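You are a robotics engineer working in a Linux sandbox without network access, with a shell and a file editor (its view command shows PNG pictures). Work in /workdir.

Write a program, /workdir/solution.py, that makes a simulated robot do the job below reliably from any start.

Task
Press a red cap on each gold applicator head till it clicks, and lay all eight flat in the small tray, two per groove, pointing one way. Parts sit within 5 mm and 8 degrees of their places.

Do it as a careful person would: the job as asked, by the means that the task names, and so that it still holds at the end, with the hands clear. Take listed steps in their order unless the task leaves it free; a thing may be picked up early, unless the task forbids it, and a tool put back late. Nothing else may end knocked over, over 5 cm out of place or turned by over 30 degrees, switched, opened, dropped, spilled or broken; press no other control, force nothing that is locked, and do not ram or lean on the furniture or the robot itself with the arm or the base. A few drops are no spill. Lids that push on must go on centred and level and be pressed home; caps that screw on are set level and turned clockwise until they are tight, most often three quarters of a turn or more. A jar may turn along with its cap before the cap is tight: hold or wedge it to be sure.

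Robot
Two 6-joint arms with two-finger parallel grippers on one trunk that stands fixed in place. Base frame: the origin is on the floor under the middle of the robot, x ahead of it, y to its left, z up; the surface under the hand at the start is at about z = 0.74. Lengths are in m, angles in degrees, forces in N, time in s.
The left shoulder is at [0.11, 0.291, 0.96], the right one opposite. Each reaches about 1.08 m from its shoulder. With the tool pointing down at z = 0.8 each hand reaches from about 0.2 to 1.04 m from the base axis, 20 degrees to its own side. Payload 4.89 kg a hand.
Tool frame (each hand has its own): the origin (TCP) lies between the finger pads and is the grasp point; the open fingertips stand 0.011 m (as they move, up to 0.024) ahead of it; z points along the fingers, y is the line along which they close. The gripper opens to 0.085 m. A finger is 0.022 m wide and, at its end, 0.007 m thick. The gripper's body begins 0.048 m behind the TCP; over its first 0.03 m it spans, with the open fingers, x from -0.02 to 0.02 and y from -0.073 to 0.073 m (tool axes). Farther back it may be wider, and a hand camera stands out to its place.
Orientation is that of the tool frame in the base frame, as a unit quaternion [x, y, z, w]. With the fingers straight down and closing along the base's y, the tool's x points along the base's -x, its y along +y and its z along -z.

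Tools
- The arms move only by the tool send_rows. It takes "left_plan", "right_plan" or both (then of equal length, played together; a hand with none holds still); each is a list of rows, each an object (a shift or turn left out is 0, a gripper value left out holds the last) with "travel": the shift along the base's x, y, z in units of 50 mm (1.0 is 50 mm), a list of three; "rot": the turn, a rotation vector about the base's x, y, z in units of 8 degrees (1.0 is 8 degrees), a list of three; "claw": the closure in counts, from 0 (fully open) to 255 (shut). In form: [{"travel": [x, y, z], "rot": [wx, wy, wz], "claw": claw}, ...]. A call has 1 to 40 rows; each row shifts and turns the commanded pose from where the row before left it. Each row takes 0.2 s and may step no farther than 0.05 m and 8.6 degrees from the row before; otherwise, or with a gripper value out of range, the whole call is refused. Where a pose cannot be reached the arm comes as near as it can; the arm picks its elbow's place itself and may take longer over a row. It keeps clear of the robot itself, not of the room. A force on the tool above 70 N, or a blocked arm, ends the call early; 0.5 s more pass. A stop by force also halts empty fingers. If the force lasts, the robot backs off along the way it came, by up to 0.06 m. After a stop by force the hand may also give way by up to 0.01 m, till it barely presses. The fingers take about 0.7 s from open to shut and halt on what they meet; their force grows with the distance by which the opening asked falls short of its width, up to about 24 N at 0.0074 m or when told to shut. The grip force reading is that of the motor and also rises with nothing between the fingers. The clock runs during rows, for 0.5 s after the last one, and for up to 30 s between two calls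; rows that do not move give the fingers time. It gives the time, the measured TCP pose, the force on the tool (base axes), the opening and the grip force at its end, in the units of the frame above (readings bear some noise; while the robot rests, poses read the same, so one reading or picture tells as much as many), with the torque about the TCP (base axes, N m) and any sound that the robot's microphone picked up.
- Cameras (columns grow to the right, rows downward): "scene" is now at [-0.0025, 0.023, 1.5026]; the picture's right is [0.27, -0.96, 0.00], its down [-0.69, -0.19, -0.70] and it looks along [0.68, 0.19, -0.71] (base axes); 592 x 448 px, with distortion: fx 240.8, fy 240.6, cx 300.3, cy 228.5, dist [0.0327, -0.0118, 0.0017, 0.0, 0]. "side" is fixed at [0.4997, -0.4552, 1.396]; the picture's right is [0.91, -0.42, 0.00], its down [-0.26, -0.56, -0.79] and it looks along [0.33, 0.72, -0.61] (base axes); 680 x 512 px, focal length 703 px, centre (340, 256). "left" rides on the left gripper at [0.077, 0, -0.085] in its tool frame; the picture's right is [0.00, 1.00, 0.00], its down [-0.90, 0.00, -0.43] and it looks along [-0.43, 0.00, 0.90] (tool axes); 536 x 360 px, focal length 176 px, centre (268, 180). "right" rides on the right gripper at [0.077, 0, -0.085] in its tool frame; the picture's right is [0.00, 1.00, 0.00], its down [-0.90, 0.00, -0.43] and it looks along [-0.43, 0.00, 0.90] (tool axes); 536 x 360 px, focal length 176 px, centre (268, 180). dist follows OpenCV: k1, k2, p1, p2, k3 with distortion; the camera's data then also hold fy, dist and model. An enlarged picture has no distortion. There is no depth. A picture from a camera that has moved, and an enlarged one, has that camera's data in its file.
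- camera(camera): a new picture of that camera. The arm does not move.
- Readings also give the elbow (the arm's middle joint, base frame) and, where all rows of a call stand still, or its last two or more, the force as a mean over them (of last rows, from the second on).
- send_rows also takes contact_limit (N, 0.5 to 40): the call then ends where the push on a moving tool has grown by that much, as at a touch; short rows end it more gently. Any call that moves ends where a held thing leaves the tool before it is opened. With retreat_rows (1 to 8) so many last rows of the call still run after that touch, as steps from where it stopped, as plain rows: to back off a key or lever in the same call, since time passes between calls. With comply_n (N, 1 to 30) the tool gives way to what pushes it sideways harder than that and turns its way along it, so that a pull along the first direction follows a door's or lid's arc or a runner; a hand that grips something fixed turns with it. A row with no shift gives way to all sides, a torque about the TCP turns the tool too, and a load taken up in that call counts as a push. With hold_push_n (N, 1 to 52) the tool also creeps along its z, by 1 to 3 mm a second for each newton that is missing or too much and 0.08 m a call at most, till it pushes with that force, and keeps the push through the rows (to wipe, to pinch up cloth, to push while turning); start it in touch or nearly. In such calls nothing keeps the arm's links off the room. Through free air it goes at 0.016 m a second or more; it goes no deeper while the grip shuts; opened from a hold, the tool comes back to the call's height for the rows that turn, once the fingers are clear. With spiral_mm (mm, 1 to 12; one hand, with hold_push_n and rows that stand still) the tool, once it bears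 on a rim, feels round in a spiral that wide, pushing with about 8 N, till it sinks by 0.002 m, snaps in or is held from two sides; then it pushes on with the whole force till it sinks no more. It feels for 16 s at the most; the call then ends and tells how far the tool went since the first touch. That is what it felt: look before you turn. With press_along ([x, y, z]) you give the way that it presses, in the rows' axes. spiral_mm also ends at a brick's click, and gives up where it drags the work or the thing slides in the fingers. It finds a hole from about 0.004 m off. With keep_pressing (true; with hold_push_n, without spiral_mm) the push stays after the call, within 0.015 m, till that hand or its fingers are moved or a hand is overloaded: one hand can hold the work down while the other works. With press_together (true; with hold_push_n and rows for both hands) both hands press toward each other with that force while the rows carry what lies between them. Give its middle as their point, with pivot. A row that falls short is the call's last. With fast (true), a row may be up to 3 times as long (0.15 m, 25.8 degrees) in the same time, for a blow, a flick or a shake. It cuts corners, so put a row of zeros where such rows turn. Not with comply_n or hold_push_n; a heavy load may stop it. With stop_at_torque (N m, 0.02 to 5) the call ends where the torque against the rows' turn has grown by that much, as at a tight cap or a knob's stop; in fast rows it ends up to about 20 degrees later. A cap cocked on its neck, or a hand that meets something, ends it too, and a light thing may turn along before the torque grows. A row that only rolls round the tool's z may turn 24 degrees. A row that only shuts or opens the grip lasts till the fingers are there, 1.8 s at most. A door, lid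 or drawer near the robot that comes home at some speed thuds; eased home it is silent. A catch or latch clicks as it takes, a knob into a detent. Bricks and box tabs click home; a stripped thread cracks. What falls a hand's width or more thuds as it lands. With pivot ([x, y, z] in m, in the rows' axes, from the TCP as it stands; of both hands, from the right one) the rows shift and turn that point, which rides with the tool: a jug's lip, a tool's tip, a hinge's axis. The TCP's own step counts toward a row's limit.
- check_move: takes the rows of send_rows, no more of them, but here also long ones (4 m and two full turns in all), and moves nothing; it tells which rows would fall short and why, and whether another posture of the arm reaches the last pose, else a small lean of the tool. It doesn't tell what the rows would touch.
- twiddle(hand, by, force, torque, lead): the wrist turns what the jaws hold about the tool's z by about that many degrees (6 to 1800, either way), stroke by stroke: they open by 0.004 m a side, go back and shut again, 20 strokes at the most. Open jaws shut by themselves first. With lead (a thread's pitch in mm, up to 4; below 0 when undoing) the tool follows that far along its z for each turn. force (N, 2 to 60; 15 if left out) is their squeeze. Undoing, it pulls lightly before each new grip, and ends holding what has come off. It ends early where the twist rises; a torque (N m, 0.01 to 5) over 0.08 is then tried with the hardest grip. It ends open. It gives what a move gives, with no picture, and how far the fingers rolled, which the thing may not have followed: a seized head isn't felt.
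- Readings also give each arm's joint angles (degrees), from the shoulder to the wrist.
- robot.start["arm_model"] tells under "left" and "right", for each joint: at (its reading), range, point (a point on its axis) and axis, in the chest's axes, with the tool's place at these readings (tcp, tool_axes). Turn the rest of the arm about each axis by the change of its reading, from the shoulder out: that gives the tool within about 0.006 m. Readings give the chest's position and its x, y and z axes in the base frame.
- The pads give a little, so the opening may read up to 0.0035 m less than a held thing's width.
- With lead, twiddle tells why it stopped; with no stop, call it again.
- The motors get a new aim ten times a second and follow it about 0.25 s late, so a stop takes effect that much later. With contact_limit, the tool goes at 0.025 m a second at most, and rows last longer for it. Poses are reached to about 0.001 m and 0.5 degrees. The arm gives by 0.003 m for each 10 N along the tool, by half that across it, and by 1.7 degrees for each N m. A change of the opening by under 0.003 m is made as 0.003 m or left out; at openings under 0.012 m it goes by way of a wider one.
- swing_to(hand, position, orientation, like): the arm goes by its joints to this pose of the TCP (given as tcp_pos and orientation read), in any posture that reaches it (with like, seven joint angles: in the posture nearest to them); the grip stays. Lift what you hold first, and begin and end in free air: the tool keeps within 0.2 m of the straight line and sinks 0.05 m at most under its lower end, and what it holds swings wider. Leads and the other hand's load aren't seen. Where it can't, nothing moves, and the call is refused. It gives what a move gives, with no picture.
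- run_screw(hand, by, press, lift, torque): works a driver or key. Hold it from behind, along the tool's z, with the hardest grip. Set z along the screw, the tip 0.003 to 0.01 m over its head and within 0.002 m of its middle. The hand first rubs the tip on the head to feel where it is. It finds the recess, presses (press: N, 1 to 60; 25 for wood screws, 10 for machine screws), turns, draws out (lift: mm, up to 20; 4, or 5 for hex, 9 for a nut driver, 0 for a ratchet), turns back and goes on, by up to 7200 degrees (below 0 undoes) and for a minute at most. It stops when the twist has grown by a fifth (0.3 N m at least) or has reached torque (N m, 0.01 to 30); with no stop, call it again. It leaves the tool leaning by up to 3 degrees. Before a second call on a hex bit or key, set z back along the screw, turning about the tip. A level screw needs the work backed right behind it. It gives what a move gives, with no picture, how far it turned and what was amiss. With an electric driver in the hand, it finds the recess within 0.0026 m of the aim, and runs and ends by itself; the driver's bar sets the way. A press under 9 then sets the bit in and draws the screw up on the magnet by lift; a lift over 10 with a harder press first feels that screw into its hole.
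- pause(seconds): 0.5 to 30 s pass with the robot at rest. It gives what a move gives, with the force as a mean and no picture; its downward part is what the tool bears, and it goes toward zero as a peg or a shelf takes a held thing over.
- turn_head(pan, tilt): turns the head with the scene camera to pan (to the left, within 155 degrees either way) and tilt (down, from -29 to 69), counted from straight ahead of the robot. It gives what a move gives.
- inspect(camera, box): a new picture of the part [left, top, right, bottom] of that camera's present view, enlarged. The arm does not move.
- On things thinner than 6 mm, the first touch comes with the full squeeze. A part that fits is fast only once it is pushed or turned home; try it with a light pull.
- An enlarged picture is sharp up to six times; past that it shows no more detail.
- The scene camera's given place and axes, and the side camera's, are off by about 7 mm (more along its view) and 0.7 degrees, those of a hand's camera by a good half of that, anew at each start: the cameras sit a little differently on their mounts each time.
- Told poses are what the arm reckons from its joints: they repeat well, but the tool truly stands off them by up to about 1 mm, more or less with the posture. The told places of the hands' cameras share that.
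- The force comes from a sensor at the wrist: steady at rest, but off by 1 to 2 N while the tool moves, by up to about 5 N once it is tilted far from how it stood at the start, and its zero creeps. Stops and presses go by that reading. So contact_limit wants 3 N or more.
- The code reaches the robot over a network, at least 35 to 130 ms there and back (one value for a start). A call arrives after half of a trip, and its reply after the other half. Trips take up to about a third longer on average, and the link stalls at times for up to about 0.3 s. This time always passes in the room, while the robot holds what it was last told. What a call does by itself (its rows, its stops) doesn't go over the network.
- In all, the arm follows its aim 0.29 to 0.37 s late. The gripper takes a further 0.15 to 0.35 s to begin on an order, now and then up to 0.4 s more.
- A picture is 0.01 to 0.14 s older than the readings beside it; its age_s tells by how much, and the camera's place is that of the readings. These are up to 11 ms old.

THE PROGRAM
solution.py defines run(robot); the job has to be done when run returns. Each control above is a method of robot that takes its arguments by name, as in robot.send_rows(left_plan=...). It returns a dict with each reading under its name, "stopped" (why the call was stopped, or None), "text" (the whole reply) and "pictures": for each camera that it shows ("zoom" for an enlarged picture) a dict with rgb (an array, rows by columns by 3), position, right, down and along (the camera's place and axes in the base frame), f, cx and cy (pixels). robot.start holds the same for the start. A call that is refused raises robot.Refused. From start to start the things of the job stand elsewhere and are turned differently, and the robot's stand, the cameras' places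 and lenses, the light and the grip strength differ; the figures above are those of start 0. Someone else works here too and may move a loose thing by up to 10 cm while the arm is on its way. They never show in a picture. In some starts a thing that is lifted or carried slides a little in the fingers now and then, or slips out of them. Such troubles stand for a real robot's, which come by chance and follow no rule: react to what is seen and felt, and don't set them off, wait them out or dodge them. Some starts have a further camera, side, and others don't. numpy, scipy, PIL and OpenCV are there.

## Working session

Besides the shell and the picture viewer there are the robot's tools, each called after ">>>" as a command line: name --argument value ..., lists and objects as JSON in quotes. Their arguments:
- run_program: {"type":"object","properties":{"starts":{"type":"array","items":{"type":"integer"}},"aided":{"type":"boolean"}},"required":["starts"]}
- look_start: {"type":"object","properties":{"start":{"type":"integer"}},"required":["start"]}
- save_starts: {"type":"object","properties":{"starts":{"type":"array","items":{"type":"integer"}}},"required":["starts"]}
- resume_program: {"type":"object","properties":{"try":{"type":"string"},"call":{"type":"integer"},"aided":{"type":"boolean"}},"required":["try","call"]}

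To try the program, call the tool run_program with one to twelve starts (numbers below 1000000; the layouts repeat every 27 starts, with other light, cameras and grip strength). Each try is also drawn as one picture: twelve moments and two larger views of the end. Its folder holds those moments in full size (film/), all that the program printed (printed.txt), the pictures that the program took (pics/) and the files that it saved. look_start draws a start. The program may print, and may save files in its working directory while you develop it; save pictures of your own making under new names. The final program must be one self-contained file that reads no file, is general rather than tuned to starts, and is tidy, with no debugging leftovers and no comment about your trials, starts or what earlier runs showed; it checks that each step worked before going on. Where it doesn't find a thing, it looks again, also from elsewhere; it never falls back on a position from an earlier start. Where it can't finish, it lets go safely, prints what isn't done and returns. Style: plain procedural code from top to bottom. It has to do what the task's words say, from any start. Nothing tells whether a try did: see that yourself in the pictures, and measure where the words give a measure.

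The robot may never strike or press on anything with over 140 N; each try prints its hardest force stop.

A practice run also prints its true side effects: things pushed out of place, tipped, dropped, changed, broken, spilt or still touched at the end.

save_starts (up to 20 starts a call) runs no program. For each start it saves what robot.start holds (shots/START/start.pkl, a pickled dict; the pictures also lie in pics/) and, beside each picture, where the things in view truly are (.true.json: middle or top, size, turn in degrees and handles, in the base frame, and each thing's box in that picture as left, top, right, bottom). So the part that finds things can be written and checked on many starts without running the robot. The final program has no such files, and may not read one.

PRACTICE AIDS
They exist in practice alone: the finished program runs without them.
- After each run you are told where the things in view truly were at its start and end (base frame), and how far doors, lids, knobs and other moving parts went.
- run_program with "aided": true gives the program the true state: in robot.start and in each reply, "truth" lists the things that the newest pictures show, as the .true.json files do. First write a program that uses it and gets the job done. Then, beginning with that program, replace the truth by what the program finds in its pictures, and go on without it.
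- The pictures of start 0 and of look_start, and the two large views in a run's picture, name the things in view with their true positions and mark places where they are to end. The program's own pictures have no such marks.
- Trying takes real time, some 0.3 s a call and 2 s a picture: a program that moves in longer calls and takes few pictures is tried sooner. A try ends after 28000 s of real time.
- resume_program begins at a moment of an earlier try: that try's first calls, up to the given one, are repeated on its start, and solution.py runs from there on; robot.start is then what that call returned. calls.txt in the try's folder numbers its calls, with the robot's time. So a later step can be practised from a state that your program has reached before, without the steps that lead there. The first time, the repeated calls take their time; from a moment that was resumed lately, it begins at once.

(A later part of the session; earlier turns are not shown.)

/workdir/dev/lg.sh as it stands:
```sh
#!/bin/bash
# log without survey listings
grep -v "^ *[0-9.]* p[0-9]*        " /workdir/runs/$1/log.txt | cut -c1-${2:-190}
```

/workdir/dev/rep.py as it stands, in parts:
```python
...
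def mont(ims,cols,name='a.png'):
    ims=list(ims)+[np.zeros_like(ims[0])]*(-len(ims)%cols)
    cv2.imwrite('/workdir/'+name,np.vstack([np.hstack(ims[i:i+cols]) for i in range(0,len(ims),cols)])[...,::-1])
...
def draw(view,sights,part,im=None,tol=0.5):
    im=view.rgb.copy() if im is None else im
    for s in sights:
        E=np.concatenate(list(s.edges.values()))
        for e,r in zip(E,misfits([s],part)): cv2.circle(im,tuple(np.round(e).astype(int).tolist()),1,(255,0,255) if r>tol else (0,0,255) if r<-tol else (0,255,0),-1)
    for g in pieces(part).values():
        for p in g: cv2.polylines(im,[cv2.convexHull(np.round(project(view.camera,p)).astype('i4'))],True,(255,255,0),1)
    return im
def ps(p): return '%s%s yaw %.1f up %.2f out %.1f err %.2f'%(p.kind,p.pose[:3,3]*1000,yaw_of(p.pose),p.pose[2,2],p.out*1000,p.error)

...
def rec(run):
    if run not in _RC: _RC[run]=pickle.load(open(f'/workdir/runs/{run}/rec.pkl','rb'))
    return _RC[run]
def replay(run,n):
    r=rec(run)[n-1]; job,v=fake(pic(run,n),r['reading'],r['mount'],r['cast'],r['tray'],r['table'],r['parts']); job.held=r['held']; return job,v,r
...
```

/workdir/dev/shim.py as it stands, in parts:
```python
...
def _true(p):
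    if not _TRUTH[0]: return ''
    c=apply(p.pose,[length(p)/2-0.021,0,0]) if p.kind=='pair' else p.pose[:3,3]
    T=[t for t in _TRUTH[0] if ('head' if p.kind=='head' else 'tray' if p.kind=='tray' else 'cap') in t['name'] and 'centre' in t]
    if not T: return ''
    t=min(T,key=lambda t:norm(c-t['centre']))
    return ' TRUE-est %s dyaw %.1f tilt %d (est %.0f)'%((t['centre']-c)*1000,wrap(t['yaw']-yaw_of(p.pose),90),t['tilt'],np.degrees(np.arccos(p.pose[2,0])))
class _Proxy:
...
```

>>> run_program --starts '[512,513,514,515,516,517,518,519]' --aided true

```text
start 512: the program ran to its end; ended at 1464 s after 660 calls; force stops 0; side effects: none; picture: runs/023_start512/film.png
truly, at the start (base frame, m): small grooved tray middle [0.81, 0.122, 0.747], turned -81.0 degrees; gold applicator head middle [0.693, 0.258, 0.747], turned -175.0 degrees; gold applicator head middle [0.655, 0.028, 0.747], turned 28.0 degrees; gold applicator head middle [0.809, 0.351, 0.747], turned -174.0 degrees; gold applicator head middle [0.743, -0.049, 0.747], turned -82.0 degrees; gold applicator head middle [0.753, 0.457, 0.747], turned 113.0 degrees; gold applicator head middle [0.879, -0.009, 0.747], turned 165.0 degrees; gold applicator head middle [0.931, 0.327, 0.747], turned -173.0 degrees; gold applicator head middle [0.891, -0.089, 0.747], turned 57.0 degrees; red cap middle [0.886, 0.162, 0.752], turned 9.0 degrees; red cap middle [0.894, 0.108, 0.752], turned 9.0 degrees; red cap middle [0.832, 0.154, 0.752], turned 9.0 degrees; red cap middle [0.841, 0.097, 0.752], turned 9.0 degrees; red cap middle [0.779, 0.146, 0.752], turned 9.0 degrees; red cap middle [0.787, 0.091, 0.752], turned 9.0 degrees; red cap middle [0.726, 0.136, 0.752], turned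 9.0 degrees
truly, at the end (base frame, m): small grooved tray middle [0.818, 0.121, 0.747], turned -82.0 degrees; gold applicator head middle [0.901, 0.11, 0.752], turned 8.0 degrees; gold applicator head middle [0.741, 0.086, 0.752], turned 8.0 degrees; gold applicator head middle [0.848, 0.102, 0.752], turned 8.0 degrees; gold applicator head middle [0.794, 0.094, 0.752], turned 8.0 degrees; gold applicator head middle [0.84, 0.155, 0.752], turned 8.0 degrees; gold applicator head middle [0.787, 0.146, 0.752], turned 8.0 degrees; gold applicator head middle [0.894, 0.161, 0.752], turned 8.0 degrees; gold applicator head middle [0.733, 0.139, 0.752], turned 8.0 degrees; red cap middle [0.902, 0.103, 0.752], turned 8.0 degrees; red cap middle [0.895, 0.154, 0.752], turned 8.0 degrees; red cap middle [0.841, 0.148, 0.752], turned 8.0 degrees; red cap middle [0.849, 0.095, 0.752], turned 8.0 degrees; red cap middle [0.788, 0.139, 0.752], turned 8.0 degrees; red cap middle [0.795, 0.086, 0.752], turned 8.0 degrees; red cap middle [0.734, 0.132, 0.752], turned 8.0 degrees
Hitch: the part slipped out of the fingers
Hitch: the part slipped out of the fingers
Hitch: the part slipped out of the fingers
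Hitch: the part slipped out of the fingers
Hitch: the part slipped out of the fingers
Hitch: the part slipped out of the fingers
Hitch: a head is not in its cap
All eight heads are capped and lie in the tray.

start 513: the program ran to its end; ended at 1797 s after 797 calls; force stops 0; side effects: none; picture: runs/023_start513/film.png
truly, at the start (base frame, m): small grooved tray middle [0.672, 0.23, 0.747], turned -89.0 degrees; gold applicator head middle [0.768, 0.378, 0.747], turned 66.0 degrees; gold applicator head middle [0.592, 0.114, 0.747], turned 163.0 degrees; gold applicator head middle [0.599, 0.386, 0.747], turned 157.0 degrees; gold applicator head middle [0.877, 0.15, 0.747], turned 109.0 degrees; gold applicator head middle [0.718, 0.045, 0.747], turned -5.0 degrees; gold applicator head middle [0.78, 0.118, 0.747], turned 180.0 degrees; gold applicator head middle [0.659, 0.082, 0.747], turned -168.0 degrees; gold applicator head middle [0.836, 0.36, 0.747], turned 169.0 degrees; red cap middle [0.752, 0.26, 0.752], turned 1.0 degrees; red cap middle [0.753, 0.205, 0.752], turned 1.0 degrees; red cap middle [0.698, 0.259, 0.752], turned 1.0 degrees; red cap middle [0.699, 0.201, 0.752], turned 1.0 degrees; red cap middle [0.644, 0.258, 0.752], turned 1.0 degrees; red cap middle [0.645, 0.202, 0.752], turned 1.0 degrees; red cap middle [0.59, 0.255, 0.752], turned 1.0 degrees
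truly, at the end (base frame, m): small grooved tray middle [0.665, 0.231, 0.747], turned -88.0 degrees; gold applicator head middle [0.612, 0.265, 0.761], turned 11.0 degrees; gold applicator head middle [0.691, 0.261, 0.752], turned 2.0 degrees; gold applicator head middle [0.747, 0.211, 0.752], turned 2.0 degrees; gold applicator head middle [0.58, 0.079, 0.749], turned -178.0 degrees; gold applicator head middle [0.637, 0.258, 0.752], turned 2.0 degrees; gold applicator head middle [0.693, 0.208, 0.752], turned 2.0 degrees; gold applicator head middle [0.639, 0.206, 0.752], turned 2.0 degrees; gold applicator head middle [0.745, 0.264, 0.752], turned 2.0 degrees; red cap middle [0.745, 0.257, 0.752], turned 2.0 degrees; red cap middle [0.747, 0.203, 0.752], turned 2.0 degrees; red cap middle [0.691, 0.254, 0.752], turned 2.0 degrees; red cap middle [0.693, 0.201, 0.752], turned 2.0 degrees; red cap middle [0.639, 0.199, 0.752], turned 2.0 degrees; red cap middle [0.637, 0.251, 0.752], turned 2.0 degrees; red cap middle [0.583, 0.255, 0.752], turned 2.0 degrees
Hitch: the part slipped out of the fingers
Hitch: the part slipped out of the fingers
Hitch: the part slipped out of the fingers
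Hitch: the fingers met something on the way down
Hitch: the fingers met something on the way down
Hitch: the fingers met something on the way down
Hitch: the fingers met something on the way down
Hitch: the fingers met something on the way down
Hitch: the part slipped out of the fingers
Hitch: the grip on a cap failed
Hitch: the part slipped out of the fingers
Hitch: the part did not go down into its groove
Hitch: the part did not go down into its groove
Hitch: the part did not go down into its groove
Hitch: the part did not go down into its groove
Hitch: the part did not go down into its groove
Hitch: a head is not where it was
Hitch: the fingers met something on the way down
Not done: 3 of the 8 capped heads are not in their places in the tray.

start 514: the program ran to its end; ended at 1145 s after 561 calls; force stops 0; side effects: none; picture: runs/023_start514/film.png
truly, at the start (base frame, m): small grooved tray middle [0.796, 0.13, 0.747], turned -90.0 degrees; gold applicator head middle [0.86, 0.276, 0.747], turned -42.0 degrees; gold applicator head middle [0.793, -0.028, 0.747], turned 170.0 degrees; gold applicator head middle [0.66, 0.001, 0.747], turned 161.0 degrees; gold applicator head middle [0.912, -0.115, 0.747], turned -130.0 degrees; gold applicator head middle [0.77, 0.399, 0.747], turned 35.0 degrees; gold applicator head middle [0.708, 0.278, 0.747], turned 93.0 degrees; gold applicator head middle [0.849, 0.373, 0.747], turned -17.0 degrees; gold applicator head middle [0.76, 0.255, 0.747], turned -92.0 degrees; red cap middle [0.877, 0.157, 0.752], turned 0.0 degrees; red cap middle [0.877, 0.103, 0.752], turned 0.0 degrees; red cap middle [0.823, 0.158, 0.752], turned 0.0 degrees; red cap middle [0.823, 0.1, 0.752], turned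 0.0 degrees; red cap middle [0.769, 0.159, 0.752], turned 0.0 degrees; red cap middle [0.769, 0.102, 0.752], turned 0.0 degrees; red cap middle [0.715, 0.157, 0.752], turned 0.0 degrees
truly, at the end (base frame, m): small grooved tray middle [0.795, 0.124, 0.747], turned -89.0 degrees; gold applicator head middle [0.768, 0.154, 0.752], turned 1.0 degrees; gold applicator head middle [0.877, 0.101, 0.752], turned 1.0 degrees; gold applicator head middle [0.823, 0.101, 0.752], turned 1.0 degrees; gold applicator head middle [0.822, 0.154, 0.752], turned 1.0 degrees; gold applicator head middle [0.715, 0.099, 0.752], turned 1.0 degrees; gold applicator head middle [0.876, 0.154, 0.752], turned 1.0 degrees; gold applicator head middle [0.714, 0.151, 0.752], turned 1.0 degrees; gold applicator head middle [0.769, 0.1, 0.752], turned 1.0 degrees; red cap middle [0.876, 0.147, 0.752], turned 1.0 degrees; red cap middle [0.877, 0.094, 0.752], turned 1.0 degrees; red cap middle [0.822, 0.147, 0.752], turned -179.0 degrees; red cap middle [0.823, 0.094, 0.752], turned 1.0 degrees; red cap middle [0.768, 0.147, 0.752], turned 1.0 degrees; red cap middle [0.769, 0.093, 0.752], turned 1.0 degrees; red cap middle [0.714, 0.144, 0.752], turned 1.0 degrees
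Hitch: the part slipped out of the fingers
Hitch: the part slipped out of the fingers
Hitch: the part slipped out of the fingers
Hitch: the part slipped out of the fingers
Hitch: the part slipped out of the fingers
Hitch: stopped in row 1 (left hand): the held thing left the tool; the commanded pose is now the measured one
All eight heads are capped and lie in the tray.

start 515: the program ran to its end; ended at 1546 s after 669 calls; force stops 0; side effects: none; picture: runs/023_start515/film.png
truly, at the start (base frame, m): small grooved tray middle [0.45, 0.165, 0.747], turned -89.0 degrees; gold applicator head middle [0.59, 0.291, 0.747], turned 20.0 degrees; gold applicator head middle [0.611, 0.166, 0.747], turned -61.0 degrees; gold applicator head middle [0.568, 0.368, 0.747], turned 13.0 degrees; gold applicator head middle [0.317, -0.064, 0.747], turned 76.0 degrees; gold applicator head middle [0.321, 0.05, 0.747], turned 110.0 degrees; gold applicator head middle [0.346, 0.326, 0.747], turned -132.0 degrees; gold applicator head middle [0.457, 0.365, 0.747], turned 40.0 degrees; gold applicator head middle [0.572, -0.064, 0.747], turned -101.0 degrees; red cap middle [0.53, 0.195, 0.752], turned 1.0 degrees; red cap middle [0.532, 0.14, 0.752], turned 1.0 degrees; red cap middle [0.476, 0.193, 0.752], turned 1.0 degrees; red cap middle [0.478, 0.136, 0.752], turned 1.0 degrees; red cap middle [0.422, 0.193, 0.752], turned 1.0 degrees; red cap middle [0.424, 0.137, 0.752], turned 1.0 degrees; red cap middle [0.368, 0.19, 0.752], turned 1.0 degrees
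truly, at the end (base frame, m): small grooved tray middle [0.449, 0.166, 0.747], turned -88.0 degrees; gold applicator head middle [0.59, 0.291, 0.747], turned 20.0 degrees; gold applicator head middle [0.423, 0.141, 0.752], turned 2.0 degrees; gold applicator head middle [0.367, 0.192, 0.752], turned 2.0 degrees; gold applicator head middle [0.421, 0.193, 0.752], turned 2.0 degrees; gold applicator head middle [0.529, 0.198, 0.752], turned 2.0 degrees; gold applicator head middle [0.369, 0.139, 0.752], turned 2.0 degrees; gold applicator head middle [0.531, 0.145, 0.752], turned 2.0 degrees; gold applicator head middle [0.477, 0.143, 0.752], turned 2.0 degrees; red cap middle [0.529, 0.191, 0.752], turned 2.0 degrees; red cap middle [0.531, 0.137, 0.752], turned 2.0 degrees; red cap middle [0.475, 0.194, 0.752], turned 2.0 degrees; red cap middle [0.477, 0.136, 0.752], turned 2.0 degrees; red cap middle [0.423, 0.134, 0.752], turned 2.0 degrees; red cap middle [0.421, 0.186, 0.752], turned 2.0 degrees; red cap middle [0.367, 0.185, 0.752], turned 2.0 degrees
Hitch: the part slipped out of the fingers
Hitch: the part slipped out of the fingers
Hitch: the part slipped out of the fingers
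Hitch: the part slipped out of the fingers
Hitch: the part did not go down into its groove
Hitch: the part slipped out of the fingers
Hitch: a head is not in its cap
Hitch: the fingers met something on the way down
Hitch: the fingers met something on the way down
Hitch: the fingers met something on the way down
Hitch: the fingers met something on the way down
Hitch: the fingers met something on the way down
Not done: 1 of the 8 capped heads are not in their places in the tray.

start 516: the program ran to its end; ended at 1292 s after 563 calls; force stops 0; side effects: none; picture: runs/023_start516/film.png
truly, at the start (base frame, m): small grooved tray middle [0.716, 0.162, 0.747], turned -88.0 degrees; gold applicator head middle [0.626, 0.356, 0.747], turned 134.0 degrees; gold applicator head middle [0.571, -0.009, 0.747], turned 8.0 degrees; gold applicator head middle [0.593, 0.284, 0.747], turned 48.0 degrees; gold applicator head middle [0.754, 0.041, 0.747], turned 104.0 degrees; gold applicator head middle [0.727, 0.385, 0.747], turned -104.0 degrees; gold applicator head middle [0.736, -0.094, 0.747], turned 137.0 degrees; gold applicator head middle [0.81, 0.304, 0.747], turned -37.0 degrees; gold applicator head middle [0.842, -0.065, 0.747], turned 15.0 degrees; red cap middle [0.796, 0.193, 0.752], turned 2.0 degrees; red cap middle [0.798, 0.139, 0.752], turned 2.0 degrees; red cap middle [0.742, 0.191, 0.752], turned 2.0 degrees; red cap middle [0.744, 0.133, 0.752], turned 2.0 degrees; red cap middle [0.688, 0.19, 0.752], turned 2.0 degrees; red cap middle [0.69, 0.134, 0.752], turned 2.0 degrees; red cap middle [0.634, 0.186, 0.752], turned 2.0 degrees
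truly, at the end (base frame, m): small grooved tray middle [0.716, 0.159, 0.747], turned -89.0 degrees; gold applicator head middle [0.688, 0.187, 0.752], turned 1.0 degrees; gold applicator head middle [0.635, 0.134, 0.752], turned 1.0 degrees; gold applicator head middle [0.634, 0.186, 0.752], turned 1.0 degrees; gold applicator head middle [0.797, 0.138, 0.752], turned 1.0 degrees; gold applicator head middle [0.742, 0.19, 0.752], turned 1.0 degrees; gold applicator head middle [0.743, 0.137, 0.752], turned 1.0 degrees; gold applicator head middle [0.796, 0.191, 0.752], turned 1.0 degrees; gold applicator head middle [0.689, 0.136, 0.752], turned 1.0 degrees; red cap middle [0.796, 0.184, 0.752], turned 1.0 degrees; red cap middle [0.797, 0.131, 0.752], turned 1.0 degrees; red cap middle [0.742, 0.183, 0.752], turned 1.0 degrees; red cap middle [0.743, 0.13, 0.752], turned 1.0 degrees; red cap middle [0.688, 0.18, 0.752], turned 1.0 degrees; red cap middle [0.689, 0.128, 0.752], turned 1.0 degrees; red cap middle [0.634, 0.179, 0.752], turned 1.0 degrees
Hitch: the part slipped out of the fingers
Hitch: the part slipped out of the fingers
Hitch: the part slipped out of the fingers
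Hitch: the part slipped out of the fingers
Hitch: moving things aside has not helped
Hitch: moving things aside has not helped
Hitch: the part slipped out of the fingers
All eight heads are capped and lie in the tray.

start 517: the program ran to its end; ended at 1307 s after 568 calls; force stops 0; side effects: none; picture: runs/023_start517/film.png
truly, at the start (base frame, m): small grooved tray middle [0.711, 0.152, 0.747], turned -92.0 degrees; gold applicator head middle [0.685, 0.392, 0.747], turned 99.0 degrees; gold applicator head middle [0.55, 0.059, 0.747], turned -14.0 degrees; gold applicator head middle [0.742, 0.285, 0.747], turned 79.0 degrees; gold applicator head middle [0.639, -0.029, 0.747], turned 132.0 degrees; gold applicator head middle [0.755, 0.394, 0.747], turned 127.0 degrees; gold applicator head middle [0.872, -0.008, 0.747], turned 90.0 degrees; gold applicator head middle [0.548, 0.209, 0.747], turned 76.0 degrees; gold applicator head middle [0.875, 0.215, 0.747], turned 165.0 degrees; red cap middle [0.793, 0.177, 0.752], turned -2.0 degrees; red cap middle [0.791, 0.123, 0.752], turned -2.0 degrees; red cap middle [0.739, 0.179, 0.752], turned -2.0 degrees; red cap middle [0.737, 0.122, 0.752], turned -2.0 degrees; red cap middle [0.685, 0.182, 0.752], turned -2.0 degrees; red cap middle [0.683, 0.126, 0.752], turned -2.0 degrees; red cap middle [0.631, 0.182, 0.752], turned -2.0 degrees
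truly, at the end (base frame, m): small grooved tray middle [0.679, 0.158, 0.747], turned -95.0 degrees; gold applicator head middle [0.655, 0.19, 0.752], turned -5.0 degrees; gold applicator head middle [0.65, 0.136, 0.752], turned -5.0 degrees; gold applicator head middle [0.708, 0.185, 0.752], turned -5.0 degrees; gold applicator head middle [0.704, 0.132, 0.752], turned -5.0 degrees; gold applicator head middle [0.596, 0.141, 0.753], turned -5.0 degrees; gold applicator head middle [0.758, 0.129, 0.752], turned -5.0 degrees; gold applicator head middle [0.762, 0.182, 0.752], turned -5.0 degrees; gold applicator head middle [0.601, 0.194, 0.752], turned -5.0 degrees; red cap middle [0.762, 0.175, 0.752], turned -5.0 degrees; red cap middle [0.757, 0.121, 0.752], turned -5.0 degrees; red cap middle [0.708, 0.178, 0.752], turned -5.0 degrees; red cap middle [0.703, 0.124, 0.752], turned -5.0 degrees; red cap middle [0.654, 0.183, 0.752], turned -5.0 degrees; red cap middle [0.65, 0.129, 0.752], turned -5.0 degrees; red cap middle [0.6, 0.187, 0.752], turned -5.0 degrees
Hitch: the part slipped out of the fingers
Hitch: the part slipped out of the fingers
Hitch: the part slipped out of the fingers
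Hitch: the part slipped out of the fingers
Hitch: stopped in row 1 (left hand): the held thing left the tool; the commanded pose is now the measured one
Hitch: the part that lies on others was not caught
Hitch: the part slipped out of the fingers
Hitch: the part slipped out of the fingers
Hitch: what lies there does not look like a cap
All eight heads are capped and lie in the tray.

start 518: the program ran to its end; ended at 1386 s after 634 calls; force stops 0; side effects: none; picture: runs/023_start518/film.png
truly, at the start (base frame, m): small grooved tray middle [0.746, 0.18, 0.747], turned -90.0 degrees; gold applicator head middle [0.875, -0.003, 0.747], turned 41.0 degrees; gold applicator head middle [0.689, -0.057, 0.747], turned -161.0 degrees; gold applicator head middle [0.616, 0.029, 0.747], turned -147.0 degrees; gold applicator head middle [0.862, 0.317, 0.747], turned -33.0 degrees; gold applicator head middle [0.805, 0.426, 0.747], turned 137.0 degrees; gold applicator head middle [0.907, 0.185, 0.747], turned 140.0 degrees; gold applicator head middle [0.789, 0.497, 0.747], turned -106.0 degrees; gold applicator head middle [0.703, 0.068, 0.747], turned -177.0 degrees; red cap middle [0.827, 0.207, 0.752], turned 0.0 degrees; red cap middle [0.827, 0.153, 0.752], turned 0.0 degrees; red cap middle [0.773, 0.208, 0.752], turned 0.0 degrees; red cap middle [0.773, 0.15, 0.752], turned 0.0 degrees; red cap middle [0.719, 0.209, 0.752], turned 0.0 degrees; red cap middle [0.719, 0.152, 0.752], turned 0.0 degrees; red cap middle [0.665, 0.207, 0.752], turned 0.0 degrees
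truly, at the end (base frame, m): small grooved tray middle [0.746, 0.182, 0.747], turned -91.0 degrees; gold applicator head middle [0.827, 0.159, 0.752], turned -1.0 degrees; gold applicator head middle [0.665, 0.16, 0.752], turned -1.0 degrees; gold applicator head middle [0.719, 0.212, 0.752], turned -1.0 degrees; gold applicator head middle [0.827, 0.211, 0.752], turned -1.0 degrees; gold applicator head middle [0.773, 0.158, 0.752], turned -1.0 degrees; gold applicator head middle [0.907, 0.185, 0.747], turned 140.0 degrees; gold applicator head middle [0.719, 0.159, 0.752], turned -1.0 degrees; gold applicator head middle [0.772, 0.211, 0.761], turned 166.0 degrees; red cap middle [0.827, 0.204, 0.752], turned -1.0 degrees; red cap middle [0.827, 0.152, 0.752], turned -1.0 degrees; red cap middle [0.773, 0.151, 0.752], turned -1.0 degrees; red cap middle [0.801, 0.209, 0.763], turned -1.0 degrees; red cap middle [0.719, 0.152, 0.752], turned -1.0 degrees; red cap middle [0.772, 0.218, 0.763], turned 165.0 degrees; red cap middle [0.665, 0.153, 0.752], turned -1.0 degrees
Hitch: the part slipped out of the fingers
Hitch: what lies there does not look like a cap
Hitch: what lies there does not look like a cap
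Hitch: what lies there does not look like a cap
Hitch: the grip on a cap failed
Hitch: what lies there does not look like a cap
Hitch: the part slipped out of the fingers
Hitch: the part slipped out of the fingers
Hitch: the part slipped out of the fingers
Hitch: the part slipped out of the fingers
Hitch: what lies there does not look like a pair
Hitch: what lies there does not look like a pair
Hitch: what lies there does not look like a pair
Hitch: what lies there does not look like a pair
Hitch: what lies there does not look like a pair
Not done: 2 of the 8 capped heads are not in their places in the tray.

start 519: the program ran to its end; ended at 1104 s after 525 calls; force stops 0; side effects: none; picture: runs/023_start519/film.png
truly, at the start (base frame, m): small grooved tray middle [0.846, 0.23, 0.747], turned -90.0 degrees; gold applicator head middle [0.825, 0.426, 0.747], turned -33.0 degrees; gold applicator head middle [0.907, 0.394, 0.747], turned -36.0 degrees; gold applicator head middle [0.781, 0.492, 0.747], turned 66.0 degrees; gold applicator head middle [0.7, 0.083, 0.747], turned 83.0 degrees; gold applicator head middle [0.688, 0.343, 0.747], turned 135.0 degrees; gold applicator head middle [0.787, 0.084, 0.747], turned 143.0 degrees; gold applicator head middle [0.945, 0.049, 0.747], turned -84.0 degrees; gold applicator head middle [0.803, 0.019, 0.747], turned -80.0 degrees; red cap middle [0.927, 0.257, 0.752], turned 0.0 degrees; red cap middle [0.927, 0.203, 0.752], turned 0.0 degrees; red cap middle [0.873, 0.258, 0.752], turned 0.0 degrees; red cap middle [0.873, 0.2, 0.752], turned 0.0 degrees; red cap middle [0.819, 0.259, 0.752], turned 0.0 degrees; red cap middle [0.819, 0.202, 0.752], turned 0.0 degrees; red cap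 middle [0.765, 0.257, 0.752], turned 0.0 degrees
truly, at the end (base frame, m): small grooved tray middle [0.845, 0.228, 0.747], turned -91.0 degrees; gold applicator head middle [0.926, 0.204, 0.752], turned -1.0 degrees; gold applicator head middle [0.927, 0.257, 0.752], turned -1.0 degrees; gold applicator head middle [0.872, 0.205, 0.752], turned -1.0 degrees; gold applicator head middle [0.765, 0.206, 0.753], turned -1.0 degrees; gold applicator head middle [0.873, 0.257, 0.752], turned -1.0 degrees; gold applicator head middle [0.819, 0.258, 0.752], turned -1.0 degrees; gold applicator head middle [0.765, 0.257, 0.752], turned -1.0 degrees; gold applicator head middle [0.818, 0.205, 0.752], turned -1.0 degrees; red cap middle [0.927, 0.25, 0.752], turned -1.0 degrees; red cap middle [0.926, 0.197, 0.752], turned -1.0 degrees; red cap middle [0.873, 0.25, 0.752], turned -1.0 degrees; red cap middle [0.872, 0.198, 0.752], turned -1.0 degrees; red cap middle [0.819, 0.251, 0.752], turned -1.0 degrees; red cap middle [0.818, 0.198, 0.752], turned -1.0 degrees; red cap middle [0.765, 0.25, 0.752], turned -1.0 degrees
Hitch: the part slipped out of the fingers
Hitch: the part slipped out of the fingers
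Hitch: the part slipped out of the fingers
Hitch: the part slipped out of the fingers
Hitch: the part slipped out of the fingers
All eight heads are capped and lie in the tray.
```

```bash
cd /workdir; f(){ bash dev/lg.sh $1 220 | grep -v "gap asked\|  hold \|  tray " | awk -v a=$2 -v b=$3 '$1>a && $1<b' | sed -E 's/ TRUE-est/ T/; s/ up 1.00//; s/ out 0.0//; s/ wall \[.*\] [0-9.]* / /; s/ cpu.*//; s/ err \[.*//; s/ tilt.*//' | cut -c1-140; }; grep -n "FAULT\|!!" runs/023_start515/log.txt | cut -c1-120;  f 023_start515 1150 1330 | head -60
```

```text
27:  67.4 p021 FAULT drop cap at [-43.9  21.8  43. ] yaw -97
28:  73.7 p021 !! in send : the part slipped out of the fingers
78: 177.9 p040 FAULT drop cap at [-48.9 -29.7  43. ] yaw -56
79: 184.0 p040 !! in send : the part slipped out of the fingers
115: 258.0 p056 FAULT drop pair at [-21.5 -13.6  44.3] yaw -2
116: 264.0 p056 !! in send : the part slipped out of the fingers
177: 377.5 p088 FAULT drop head at [28.1 22.1 44.6] yaw 111
178: 383.8 p088 !! in send : the part slipped out of the fingers
303: 692.5 p129 !! in lay : the part did not go down into its groove
367: 845.3 p149 FAULT drop pair at [-25.1   2.9  44.4] yaw 105
368: 851.8 p149 !! in send : the part slipped out of the fingers
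426:1007.5 p169 !! in examine : a head is not in its cap
467:1100.5 p183 !! in straddle : the fingers met something on the way down
484:1137.3 p191 !! in straddle : the fingers met something on the way down
574:1340.4 p219 !! in straddle : the fingers met something on the way down
589:1378.3 p225 !! in straddle : the fingers met something on the way down
604:1415.5 p231 !! in straddle : the fingers met something on the way down
1161.6 p198 SURVEY tray[449.7 166.  739.9] yaw 2.5 err 0.16 {'head': 3, 'cap': 3, 'pair': 5, 'rider': 0}
1161.6 p198 MOVE_ASIDE cap[369.7 136.4 751.9] yaw -87.4 err 0.19 groove
1165.3 p199   examine cap[370.5 136.3 751.9] yaw -87.6 err 0.42 groove moved [ 0.9 -0.1  0. ] 0.2   T [-3.5 51.7  0.1] dyaw -0.4
1165.3 p199   grasp cost 16.6 open 47.5 lean [-0.2  5. ] roll 25 room 77 q7 28.0
1169.9 p199    descend missing -0.1
1182.2 p199    descend missing 2.8
1183.6 p199   put cap[340.   12.  748.9] yaw 92.1 err 0.42
1183.6 p199 CHECK_CAP cap[340.   12.  748.9] yaw 92.1 err 0.42 table
1191.8 p200   examine cap[341.5  12.8 748.9] yaw 92.2 err 0.17 table moved [1.5 0.8 0. ] 0.1 mouth  T [ 81.5 120.2   3.1] dyaw -0.2
1191.8 p200 INSERT head[427.9  35.9 746.7] yaw -178.5 up 0.99 err 0.22 table
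1195.6 p201   examine head[426.9  35.2 746.7] yaw -178.5 up 0.99 err 0.10 table moved [-1.  -0.7  0. ] 0.1   T [ 0.1 -1.2  0.3] dyaw -0.5
1195.6 p201   grasp cost 0.4 open 45.0 lean [ 0.1 -5. ] roll 33 room 54 q7 33.1
1199.4 p201    descend missing -0.5
1205.8 p203   examine cap[341.   11.9 748.9] yaw 92.4 err 0.15 table moved [-0.5 -0.8  0. ] 0.3 mouth  T [ 82.  121.1   3.1] dyaw -0.4
1211.1 p203    descend missing 4.3
1215.8 p203 SQUEEZE pair[340.9  13.9 748.9] yaw 92.4 out 4.0 err inf table
1220.0 p204   examine pair[341.2  16.  748.9] yaw 93.9 out 7.5 err 0.14 table moved [0.3 2.1 0. ] 1.5   T [ 82.3 109.3   3.1] dyaw -1.9
1220.0 p204   grasp cost 0.0 open 71.5 lean [ 0. -0.] roll 43 room 56 q7 42.0
1225.4 p204    descend missing -0.2
1231.2 p204    send None ['heard: snap']
1232.5 p204 MOVE_ASIDE cap[367.4 189.7 751.9] yaw -87.2 err 0.19 groove
1235.3 p205   examine cap[368.2 190.4 751.9] yaw -87.7 err 0.34 groove moved [0.9 0.8 0. ] 0.5   T [-1.2 -1.4  0.1] dyaw -0.3
1235.3 p205   grasp cost 6.0 open 56.0 lean [ 0. -0.] roll 19 room 72 q7 19.1
1238.5 p205    descend missing -0.1
1248.9 p205    descend missing 2.6
1250.2 p205   put cap[484.  324.  748.9] yaw -27.8 err 0.34
1250.2 p205 LAY pair[341.2  16.  748.9] yaw 93.9 err 0.14 table
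1253.4 p206   examine pair[340.9  16.9 748.9] yaw 93.9 err 0.11 table moved [-0.3  0.9  0. ] 0.0   T [ 82.3 113.1   3.1] dyaw -1.9
1253.4 p206   grasp cost 0.0 open 45.0 lean [ 0. -0.] roll 133 room 65 q7 133.4
1257.0 p206    descend missing 0.5
1269.2 p208    descend missing 0.3
1272.6 p209   examine pair[369.  137.8 751.9] yaw -88.0 err 0.12 placed moved [-0.1 -0.2  0. ] 0.1   T [53.8  0.2  0.1] dyaw -0.0
1272.6 p209 CHECK_CAP cap[484.  324.  748.9] yaw -27.8 err 0.34 table
1275.4 p210   examine cap[483.1 323.8 748.9] yaw -27.8 err 0.09 table moved [-0.9 -0.2  0. ] 0.0 mouth  T [-0.1 -0.8  0.1] dyaw -0.2
1275.4 p210 INSERT head[567.3 370.1 746.7] yaw -77.3 up 0.99 err 0.14 table
1280.0 p211   examine head[567.8 370.  746.7] yaw -77.2 up 0.99 err 0.13 table moved [ 0.4 -0.1  0. ] 0.1   T [ 0.2 -2.   0.3] dyaw 0.2
1280.0 p211   grasp cost 0.4 open 45.0 lean [4.9 1.1] roll 93 room 30 q7 93.7
1283.7 p211    descend missing 0.3
1288.2 p213   examine cap[483.  324.1 748.9] yaw -27.9 err 0.12 table moved [-0.1  0.2  0. ] 0.0 mouth  T [ 0.  -1.1  0.1] dyaw -0.1
1293.4 p213    descend missing 4.4
1298.4 p213 SQUEEZE pair[485.2 322.9 748.9] yaw -27.9 out 4.0 err inf table
1302.4 p214   examine pair[486.9 322.8 748.9] yaw -27.1 out 6.4 err 0.12 table moved [ 1.7 -0.   0. ] 0.8   T [-0.3 -1.6  0.1] dyaw 0.1
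1302.4 p214   grasp cost 0.0 open 70.4 lean [ 0. -0.] roll 58 room 56 q7 57.3
1306.2 p214    descend missing -0.3
1312.0 p214    send None ['heard: snap']
1313.3 p214 LAY pair[486.9 322.8 748.9] yaw -27.1 err 0.12 table
1317.5 p215   examine pair[485.  323.2 748.9] yaw -26.7 err 0.18 table moved [-1.9  0.4  0. ] 0.4   T [ 0.4 -1.4  0.1] dyaw -0.3
1317.5 p215   grasp cost 0.0 open 45.0 lean [ 0. -0.] roll 148 room 62 q7 148.0
1321.1 p215    descend missing 0.1
1329.8 p217    descend missing 0.1
```

```bash
cd /workdir; grep  "FAULT\|!!\|RIDER" runs/023_start513/log.txt | cut -c1-120; echo; grep "FAULT\|!!\|RIDER" runs/023_start518/log.txt | cut -c1-120; echo; grep "FAULT\|!!\|RIDER" runs/023_start517/log.txt | cut -c1-120; grep -c RIDER runs/023_*/log.txt
```

```text
  68.0 p020 FAULT drop cap at [-3.1 49.1 44.2] yaw 169
  73.9 p020 !! in send : the part slipped out of the fingers
  93.4 p029 LIFT_RIDER rider[666.6 283.  764.8] yaw 91.4 up 1.00 out 0.0 err inf astray
 144.8 p042 FAULT drop cap at [17.9  8.1 43.4] yaw -92
 150.7 p042 !! in send : the part slipped out of the fingers
 164.4 p051 LIFT_RIDER rider[670.4 241.3 764.8] yaw 91.3 up 1.00 out 0.0 err inf astray
 217.6 p064 FAULT drop head at [-38.6  20.6  43.9] yaw -93
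 224.0 p064 !! in send : the part slipped out of the fingers
 259.1 p077 !! in straddle : the fingers met something on the way down
 297.4 p090 !! in straddle : the fingers met something on the way down
 336.8 p103 !! in straddle : the fingers met something on the way down
 374.5 p116 !! in straddle : the fingers met something on the way down
 412.2 p129 !! in straddle : the fingers met something on the way down
 494.2 p146 FAULT drop cap at [-27.9 -32.   48.8] yaw -89
 500.1 p146 !! in send : the part slipped out of the fingers
 539.5 p158 !! in take : the grip on a cap failed
 581.1 p170 FAULT drop cap at [-49.8 -13.8  49.3] yaw -94
 587.0 p170 !! in send : the part slipped out of the fingers
 604.5 p180 LIFT_RIDER rider[620.1 224.2 764.8] yaw 91.4 up 1.00 out 0.0 err inf astray
 761.3 p203 !! in lay : the part did not go down into its groove
1184.0 p256 !! in lay : the part did not go down into its groove
1251.8 p266 !! in lay : the part did not go down into its groove
1319.8 p276 !! in lay : the part did not go down into its groove
1388.0 p286 !! in lay : the part did not go down into its groove
1459.8 p294 !! in examine : a head is not where it was
1543.7 p307 !! in straddle : the fingers met something on the way down

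 228.1 p042 FAULT drop cap at [52.6 30.1 43.3] yaw -99
 234.1 p042 !! in send : the part slipped out of the fingers
 262.5 p054 !! in examine : what lies there does not look like a cap
 290.7 p066 !! in examine : what lies there does not look like a cap
 320.3 p078 !! in examine : what lies there does not look like a cap
 363.8 p090 !! in take : the grip on a cap failed
 392.3 p102 !! in examine : what lies there does not look like a cap
 494.3 p119 FAULT drop cap at [-32.8 -34.8  46.3] yaw -155
 500.3 p119 !! in send : the part slipped out of the fingers
 545.4 p131 FAULT drop cap at [ 52.8 -41.9  46.2] yaw 30
 551.5 p131 !! in send : the part slipped out of the fingers
 638.9 p145 FAULT drop pair at [-70.  -22.1  47.4] yaw 84
 645.1 p145 !! in send : the part slipped out of the fingers
 666.0 p155 LIFT_RIDER rider[692.  164.6 764.5] yaw 90.0 up 1.00 out 0.0 err inf astray
 798.3 p177 FAULT drop pair at [40.4 15.2 47.2] yaw 53
 804.3 p177 !! in send : the part slipped out of the fingers
 838.5 p187 !! in examine : what lies there does not look like a pair
 872.9 p197 !! in examine : what lies there does not look like a pair
 907.0 p207 !! in examine : what lies there does not look like a pair
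 943.0 p217 !! in examine : what lies there does not look like a pair
 979.3 p227 !! in examine : what lies there does not look like a pair

 123.6 p026 FAULT drop cap at [-67.3  48.4  44. ] yaw -92
 129.6 p026 !! in send : the part slipped out of the fingers
 146.8 p037 LIFT_RIDER rider[655.6 211.6 765.1] yaw 88.9 up 1.00 out 0.0 err inf astray
 357.4 p069 FAULT drop cap at [-11.5  18.5  42.9] yaw -145
 363.6 p069 !! in send : the part slipped out of the fingers
 385.4 p078 LIFT_RIDER rider[710.3 169.  765.1] yaw 88.8 up 1.00 out 0.0 err inf astray
 394.9 p078 !! in send : the part slipped out of the fingers
 559.4 p103 FAULT drop cap at [-19.8 -12.3  43.7] yaw 64
 565.5 p103 !! in send : the part slipped out of the fingers
 586.8 p110 LIFT_RIDER rider[706.  143.9 765.1] yaw 88.8 up 1.00 out 0.0 err inf astray
 594.8 p110 !! in send : stopped in row 1 (left hand): the held thing left the tool; the commanded pose is now the measu
 619.9 p117 LIFT_RIDER rider[683.3 144.4 765.1] yaw 87.4 up 1.00 out 0.0 err inf astray
 627.8 p117 !! in lift_rider : the part that lies on others was not caught
 711.8 p127 FAULT drop head at [-40.8  -6.8  44.8] yaw 13
 717.8 p127 !! in send : the part slipped out of the fingers
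1019.3 p161 FAULT drop cap at [32.9 15.  43.8] yaw 121
1025.2 p161 !! in send : the part slipped out of the fingers
1067.1 p169 !! in examine : what lies there does not look like a cap
runs/023_start512/log.txt:3
runs/023_start513/log.txt:3
runs/023_start514/log.txt:3
runs/023_start515/log.txt:1
runs/023_start516/log.txt:3
runs/023_start517/log.txt:4
runs/023_start518/log.txt:1
runs/023_start519/log.txt:2
```

```bash
cd /workdir; grep -B4 -m2 "!! in straddle" runs/023_start515/log.txt | cut -c1-170; grep -B4 -m2 "!! in straddle" runs/023_start513/log.txt | cut -c1-170; cd dev; python - <<'E'
from rep import *
ims=[]
for run,n in (('023_start515',183),('023_start513',76),('023_start513',77),('023_start518',53),('023_start518',54),('023_start518',187)):
    job,v,r=replay(run,n); im=v.rgb.copy(); p=r['subject']
    if p is not None: im=draw(v,[],p,im); print(run,n,r['who'],ps(p))
    cv2.putText(im,'%s:%d'%(run,n),(5,20),0,0.7,(0,255,0),2); ims.append(im)
mont(ims,3)
E
```

```text
1092.8 p182 MOVE_ASIDE cap[475.2 195.7 751.9] yaw -87.6 up 1.00 out 0.0 err 0.07 groove
1096.6 p183   examine cap[475.7 195.1 751.9] yaw -87.7 up 1.00 out 0.0 err 0.37 groove moved [ 0.6 -0.6  0. ] 0.1   TRUE-est [-0.7 -1.1  0.1] dyaw -0.3 tilt 90 (est 90)
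1096.6 p183   grasp cost 22.2 open 56.0 lean [ 0. -0.] roll 14 room 72 q7 14.5
1100.5 p183    descend missing 3.7 err [0.7 0.5 3.7] F [0.4, 0.2, 1.6]
1100.5 p183 !! in straddle : the fingers met something on the way down
--
1129.4 p190 MOVE_ASIDE cap[475.3 195.4 751.9] yaw -87.7 up 1.00 out 0.0 err 0.07 groove
1133.2 p191   examine cap[475.8 195.  751.9] yaw -87.6 up 1.00 out 0.0 err 0.37 groove moved [ 0.5 -0.4  0. ] 0.1   TRUE-est [-0.8 -1.   0.1] dyaw -0.4 tilt 90 (est 90)
1133.2 p191   grasp cost 22.2 open 56.0 lean [ 0. -0.] roll 14 room 72 q7 14.2
1137.3 p191    descend missing 3.9 err [ 0.7 -0.   4. ] F [0.6, 0.4, 1.4]
1137.3 p191 !! in straddle : the fingers met something on the way down
 241.9 p075 MOVE_ASIDE head[615.2 261.1 760.6] yaw -96.4 up 0.99 out 0.0 err 0.59 astray
 249.6 p077   examine head[615.3 260.7 760.6] yaw -95.1 up 0.99 out 0.0 err 0.14 astray moved [ 0.2 -0.4  0. ] 1.9   TRUE-est [0.7 0.3 0.4] dyaw -0.9 tilt 99 (est 100)
 249.6 p077   grasp cost 21.0 open 45.0 lean [ 4.9 -1.4] roll -92 room 79 q7 -3.6
 259.1 p077    descend missing 3.0 err [-0.5 -0.1  3.2] F [0.2, -0.3, 0.4]
 259.1 p077 !! in straddle : the fingers met something on the way down
--
 280.3 p088 MOVE_ASIDE head[614.6 260.7 760.6] yaw -96.4 up 0.99 out 0.0 err 0.58 astray
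 288.0 p090   examine head[615.1 260.8 759.8] yaw -95.0 up 0.98 out 0.0 err 0.14 astray moved [ 0.5  0.1 -0.8] 3.1   TRUE-est [0.9 0.2 1.2] dyaw -0.0 tilt 99 (est 100)
 288.0 p090   grasp cost 21.7 open 45.0 lean [5.2 1.8] roll -91 room 78 q7 -3.8
 297.4 p090    descend missing 4.3 err [ 0.7 -0.3  4.4] F [0.9, -0.3, 0.8]
 297.4 p090 !! in straddle : the fingers met something on the way down
023_start515 183 examine cap[475.15 195.73 751.92] yaw -87.6 up 1.00 out 0.0 err 0.07
023_start513 76 examine head[615.17 261.11 760.62] yaw -96.4 up 0.99 out 0.0 err 0.59
023_start513 77 examine head[615.17 261.11 760.62] yaw -96.4 up 0.99 out 0.0 err 0.59
023_start518 53 examine cap[796.76 208.64 762.52] yaw -90.4 up 1.00 out 0.0 err 0.22
023_start518 54 examine cap[796.76 208.64 762.52] yaw -90.4 up 1.00 out 0.0 err 0.22
023_start518 187 examine pair[773.52 216.93 751.52] yaw 87.5 up 1.00 out 0.0 err 0.36
```

View /workdir/a.png

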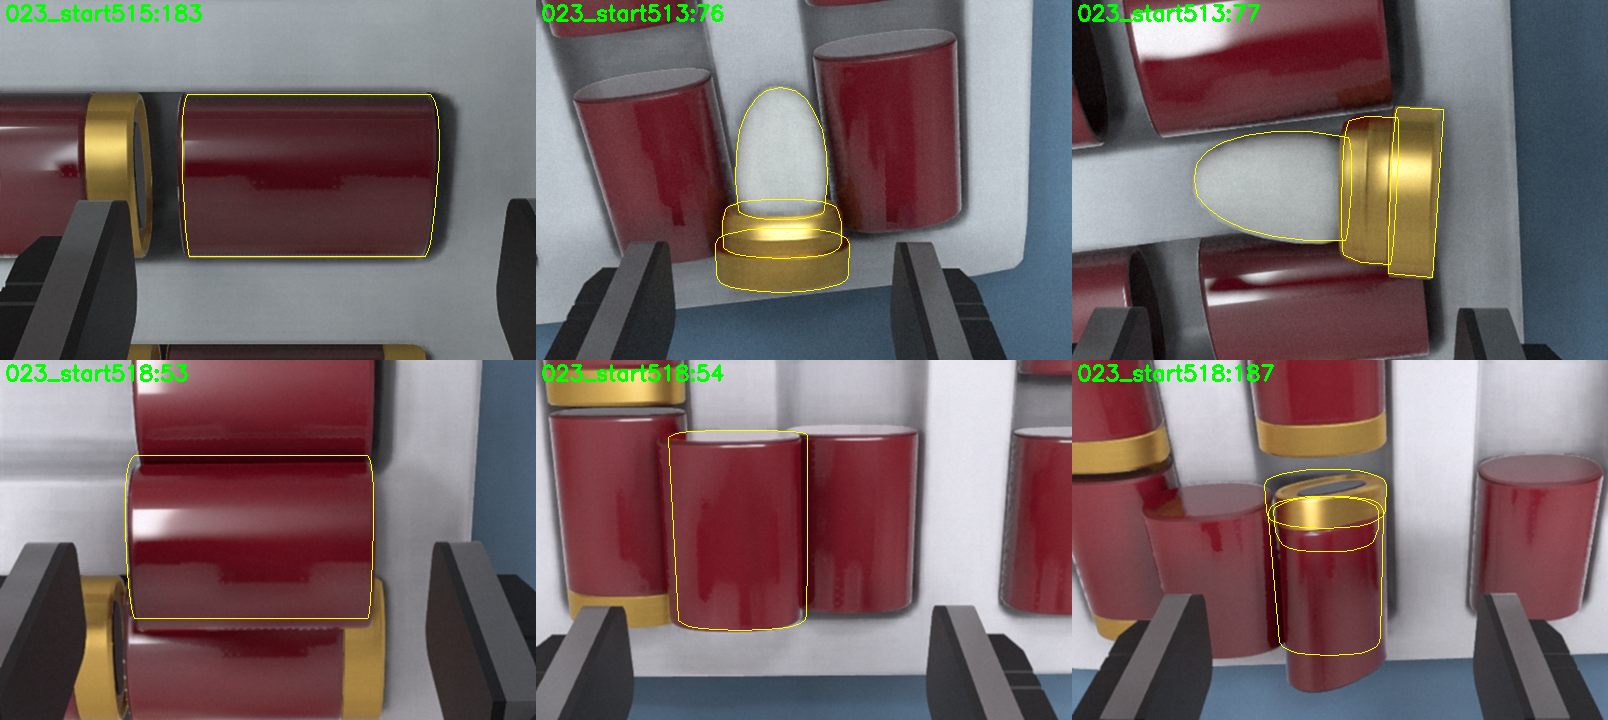

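```bash
cd /workdir; grep "SURVEY" runs/023_start517/log.txt | cut -c1-75; grep -A7 "LIFT_RIDER" runs/023_start517/log.txt | grep -v "grasp cost" | cut -c1-110| sed -n 9,32p; cd dev; python - <<'E'
from rep import *
ims=[]
for run,n0 in (('023_start517',70),('023_start517',79),('023_start517',104),('023_start517',111),('023_start517',118),('023_start512',0)):
    R=rec(run)
    if n0==0: continue
    n=next(i for i in range(n0,len(R)) if R[i-1]['who']=='survey')
    job,v,r=replay(run,n); im=v.rgb.copy()
    for p in R[n]['parts']:
        if p.kind=='rider': im=draw(v,[],p,im)
    cv2.putText(im,'%s:%d'%(run,n),(5,20),0,0.7,(0,255,0),2); ims.append(im)
mont(ims,3)
E
```

```text
  53.4 p020 SURVEY tray[710.5 154.1 740.1] yaw -1.5 up 1.00 out 0.0 err 0.1
 146.8 p037 SURVEY tray[710.1 155.8 740.1] yaw -1.1 up 1.00 out 0.0 err 0.1
 184.2 p049 SURVEY tray[710.1 155.9 740.1] yaw -1.1 up 1.00 out 0.0 err 0.1
 385.4 p078 SURVEY tray[709.7 157.2 740.1] yaw -1.2 up 1.00 out 0.0 err 0.1
 415.5 p087 SURVEY tray[709.7 156.9 740.1] yaw -1.3 up 1.00 out 0.0 err 0.1
 586.8 p110 SURVEY tray[709.6 156.9 740.1] yaw -1.2 up 1.00 out 0.0 err 0.1
 619.9 p117 SURVEY tray[688.  154.8 740.1] yaw -2.6 up 1.00 out 0.0 err 0.1
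 652.3 p123 SURVEY tray[677.9 157.7 740.1] yaw -3.9 up 1.00 out 0.0 err 0.1
 749.5 p134 SURVEY tray[678.1 157.5 740.1] yaw -3.9 up 1.00 out 0.0 err 0.1
1058.8 p167 SURVEY tray[678.3 159.7 740.1] yaw -4.5 up 1.00 out 0.0 err 0.1
1099.2 p175 SURVEY tray[678.3 159.7 740.1] yaw -4.5 up 1.00 out 0.0 err 0.1
1305.7 p197 SURVEY tray[678.5 159.6 740.1] yaw -4.5 up 1.00 out 0.0 err 0.1
 385.4 p078 LIFT_RIDER rider[710.3 169.  765.1] yaw 88.8 up 1.00 out 0.0 err inf astray
 391.4 p078    descend missing 0.3 err [-0.2 -0.3  0.3] F [0.0, -0.3, 0.3]
 393.7 p078    gap asked 0.0 got 48.0 force 35.5
 394.9 p078 !! in send : the part slipped out of the fingers
 415.5 p087 SURVEY tray[709.7 156.9 740.1] yaw -1.3 up 1.00 out 0.0 err 0.14 wall [  0. 100.] 0.636 {'head': 5
 415.5 p087        pair[790.1 129.4 752.1] yaw -91.3 up 1.00 out 0.0 err 0.16 placed
 415.5 p087        pair[791.3 182.7 752.1] yaw -91.5 up 1.00 out 0.0 err 0.21 placed
--
 586.8 p110 LIFT_RIDER rider[706.  143.9 765.1] yaw 88.8 up 1.00 out 0.0 err inf astray
 592.8 p110    descend missing 0.2 err [-0.1 -0.3  0.2] F [-0.2, 0.2, 0.1]
 594.8 p110 !! in send : stopped in row 1 (left hand): the held thing left the tool; the commanded pose is now
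 619.9 p117 SURVEY tray[688.  154.8 740.1] yaw -2.6 up 1.00 out 0.0 err 0.17 wall [  0. 100.] 0.636 {'head': 4
 619.9 p117        pair[767.8 125.8 752.1] yaw -92.7 up 1.00 out 0.0 err 0.17 placed
 619.9 p117        pair[713.8 126.9 752.1] yaw -92.6 up 1.00 out 0.0 err 0.23 placed
 619.9 p117        pair[770.3 179.6 752.1] yaw -92.9 up 1.00 out 0.0 err 0.29 placed
--
 619.9 p117 LIFT_RIDER rider[683.3 144.4 765.1] yaw 87.4 up 1.00 out 0.0 err inf astray
 625.9 p117    descend missing -0.2 err [-0.5  0.1 -0.2] F [-0.4, -0.2, 0.1]
 627.8 p117    gap asked 0.0 got 0.0 force 29.0
 627.8 p117 !! in lift_rider : the part that lies on others was not caught
 652.3 p123 SURVEY tray[677.9 157.7 740.1] yaw -3.9 up 1.00 out 0.0 err 0.18 wall [  0. 100.] 0.636 {'head': 4
 652.3 p123        pair[757.1 127.  752.1] yaw -93.7 up 1.00 out 0.0 err 0.16 placed
 652.3 p123        pair[703.1 129.2 752.1] yaw -93.8 up 1.00 out 0.0 err 0.16 placed
```

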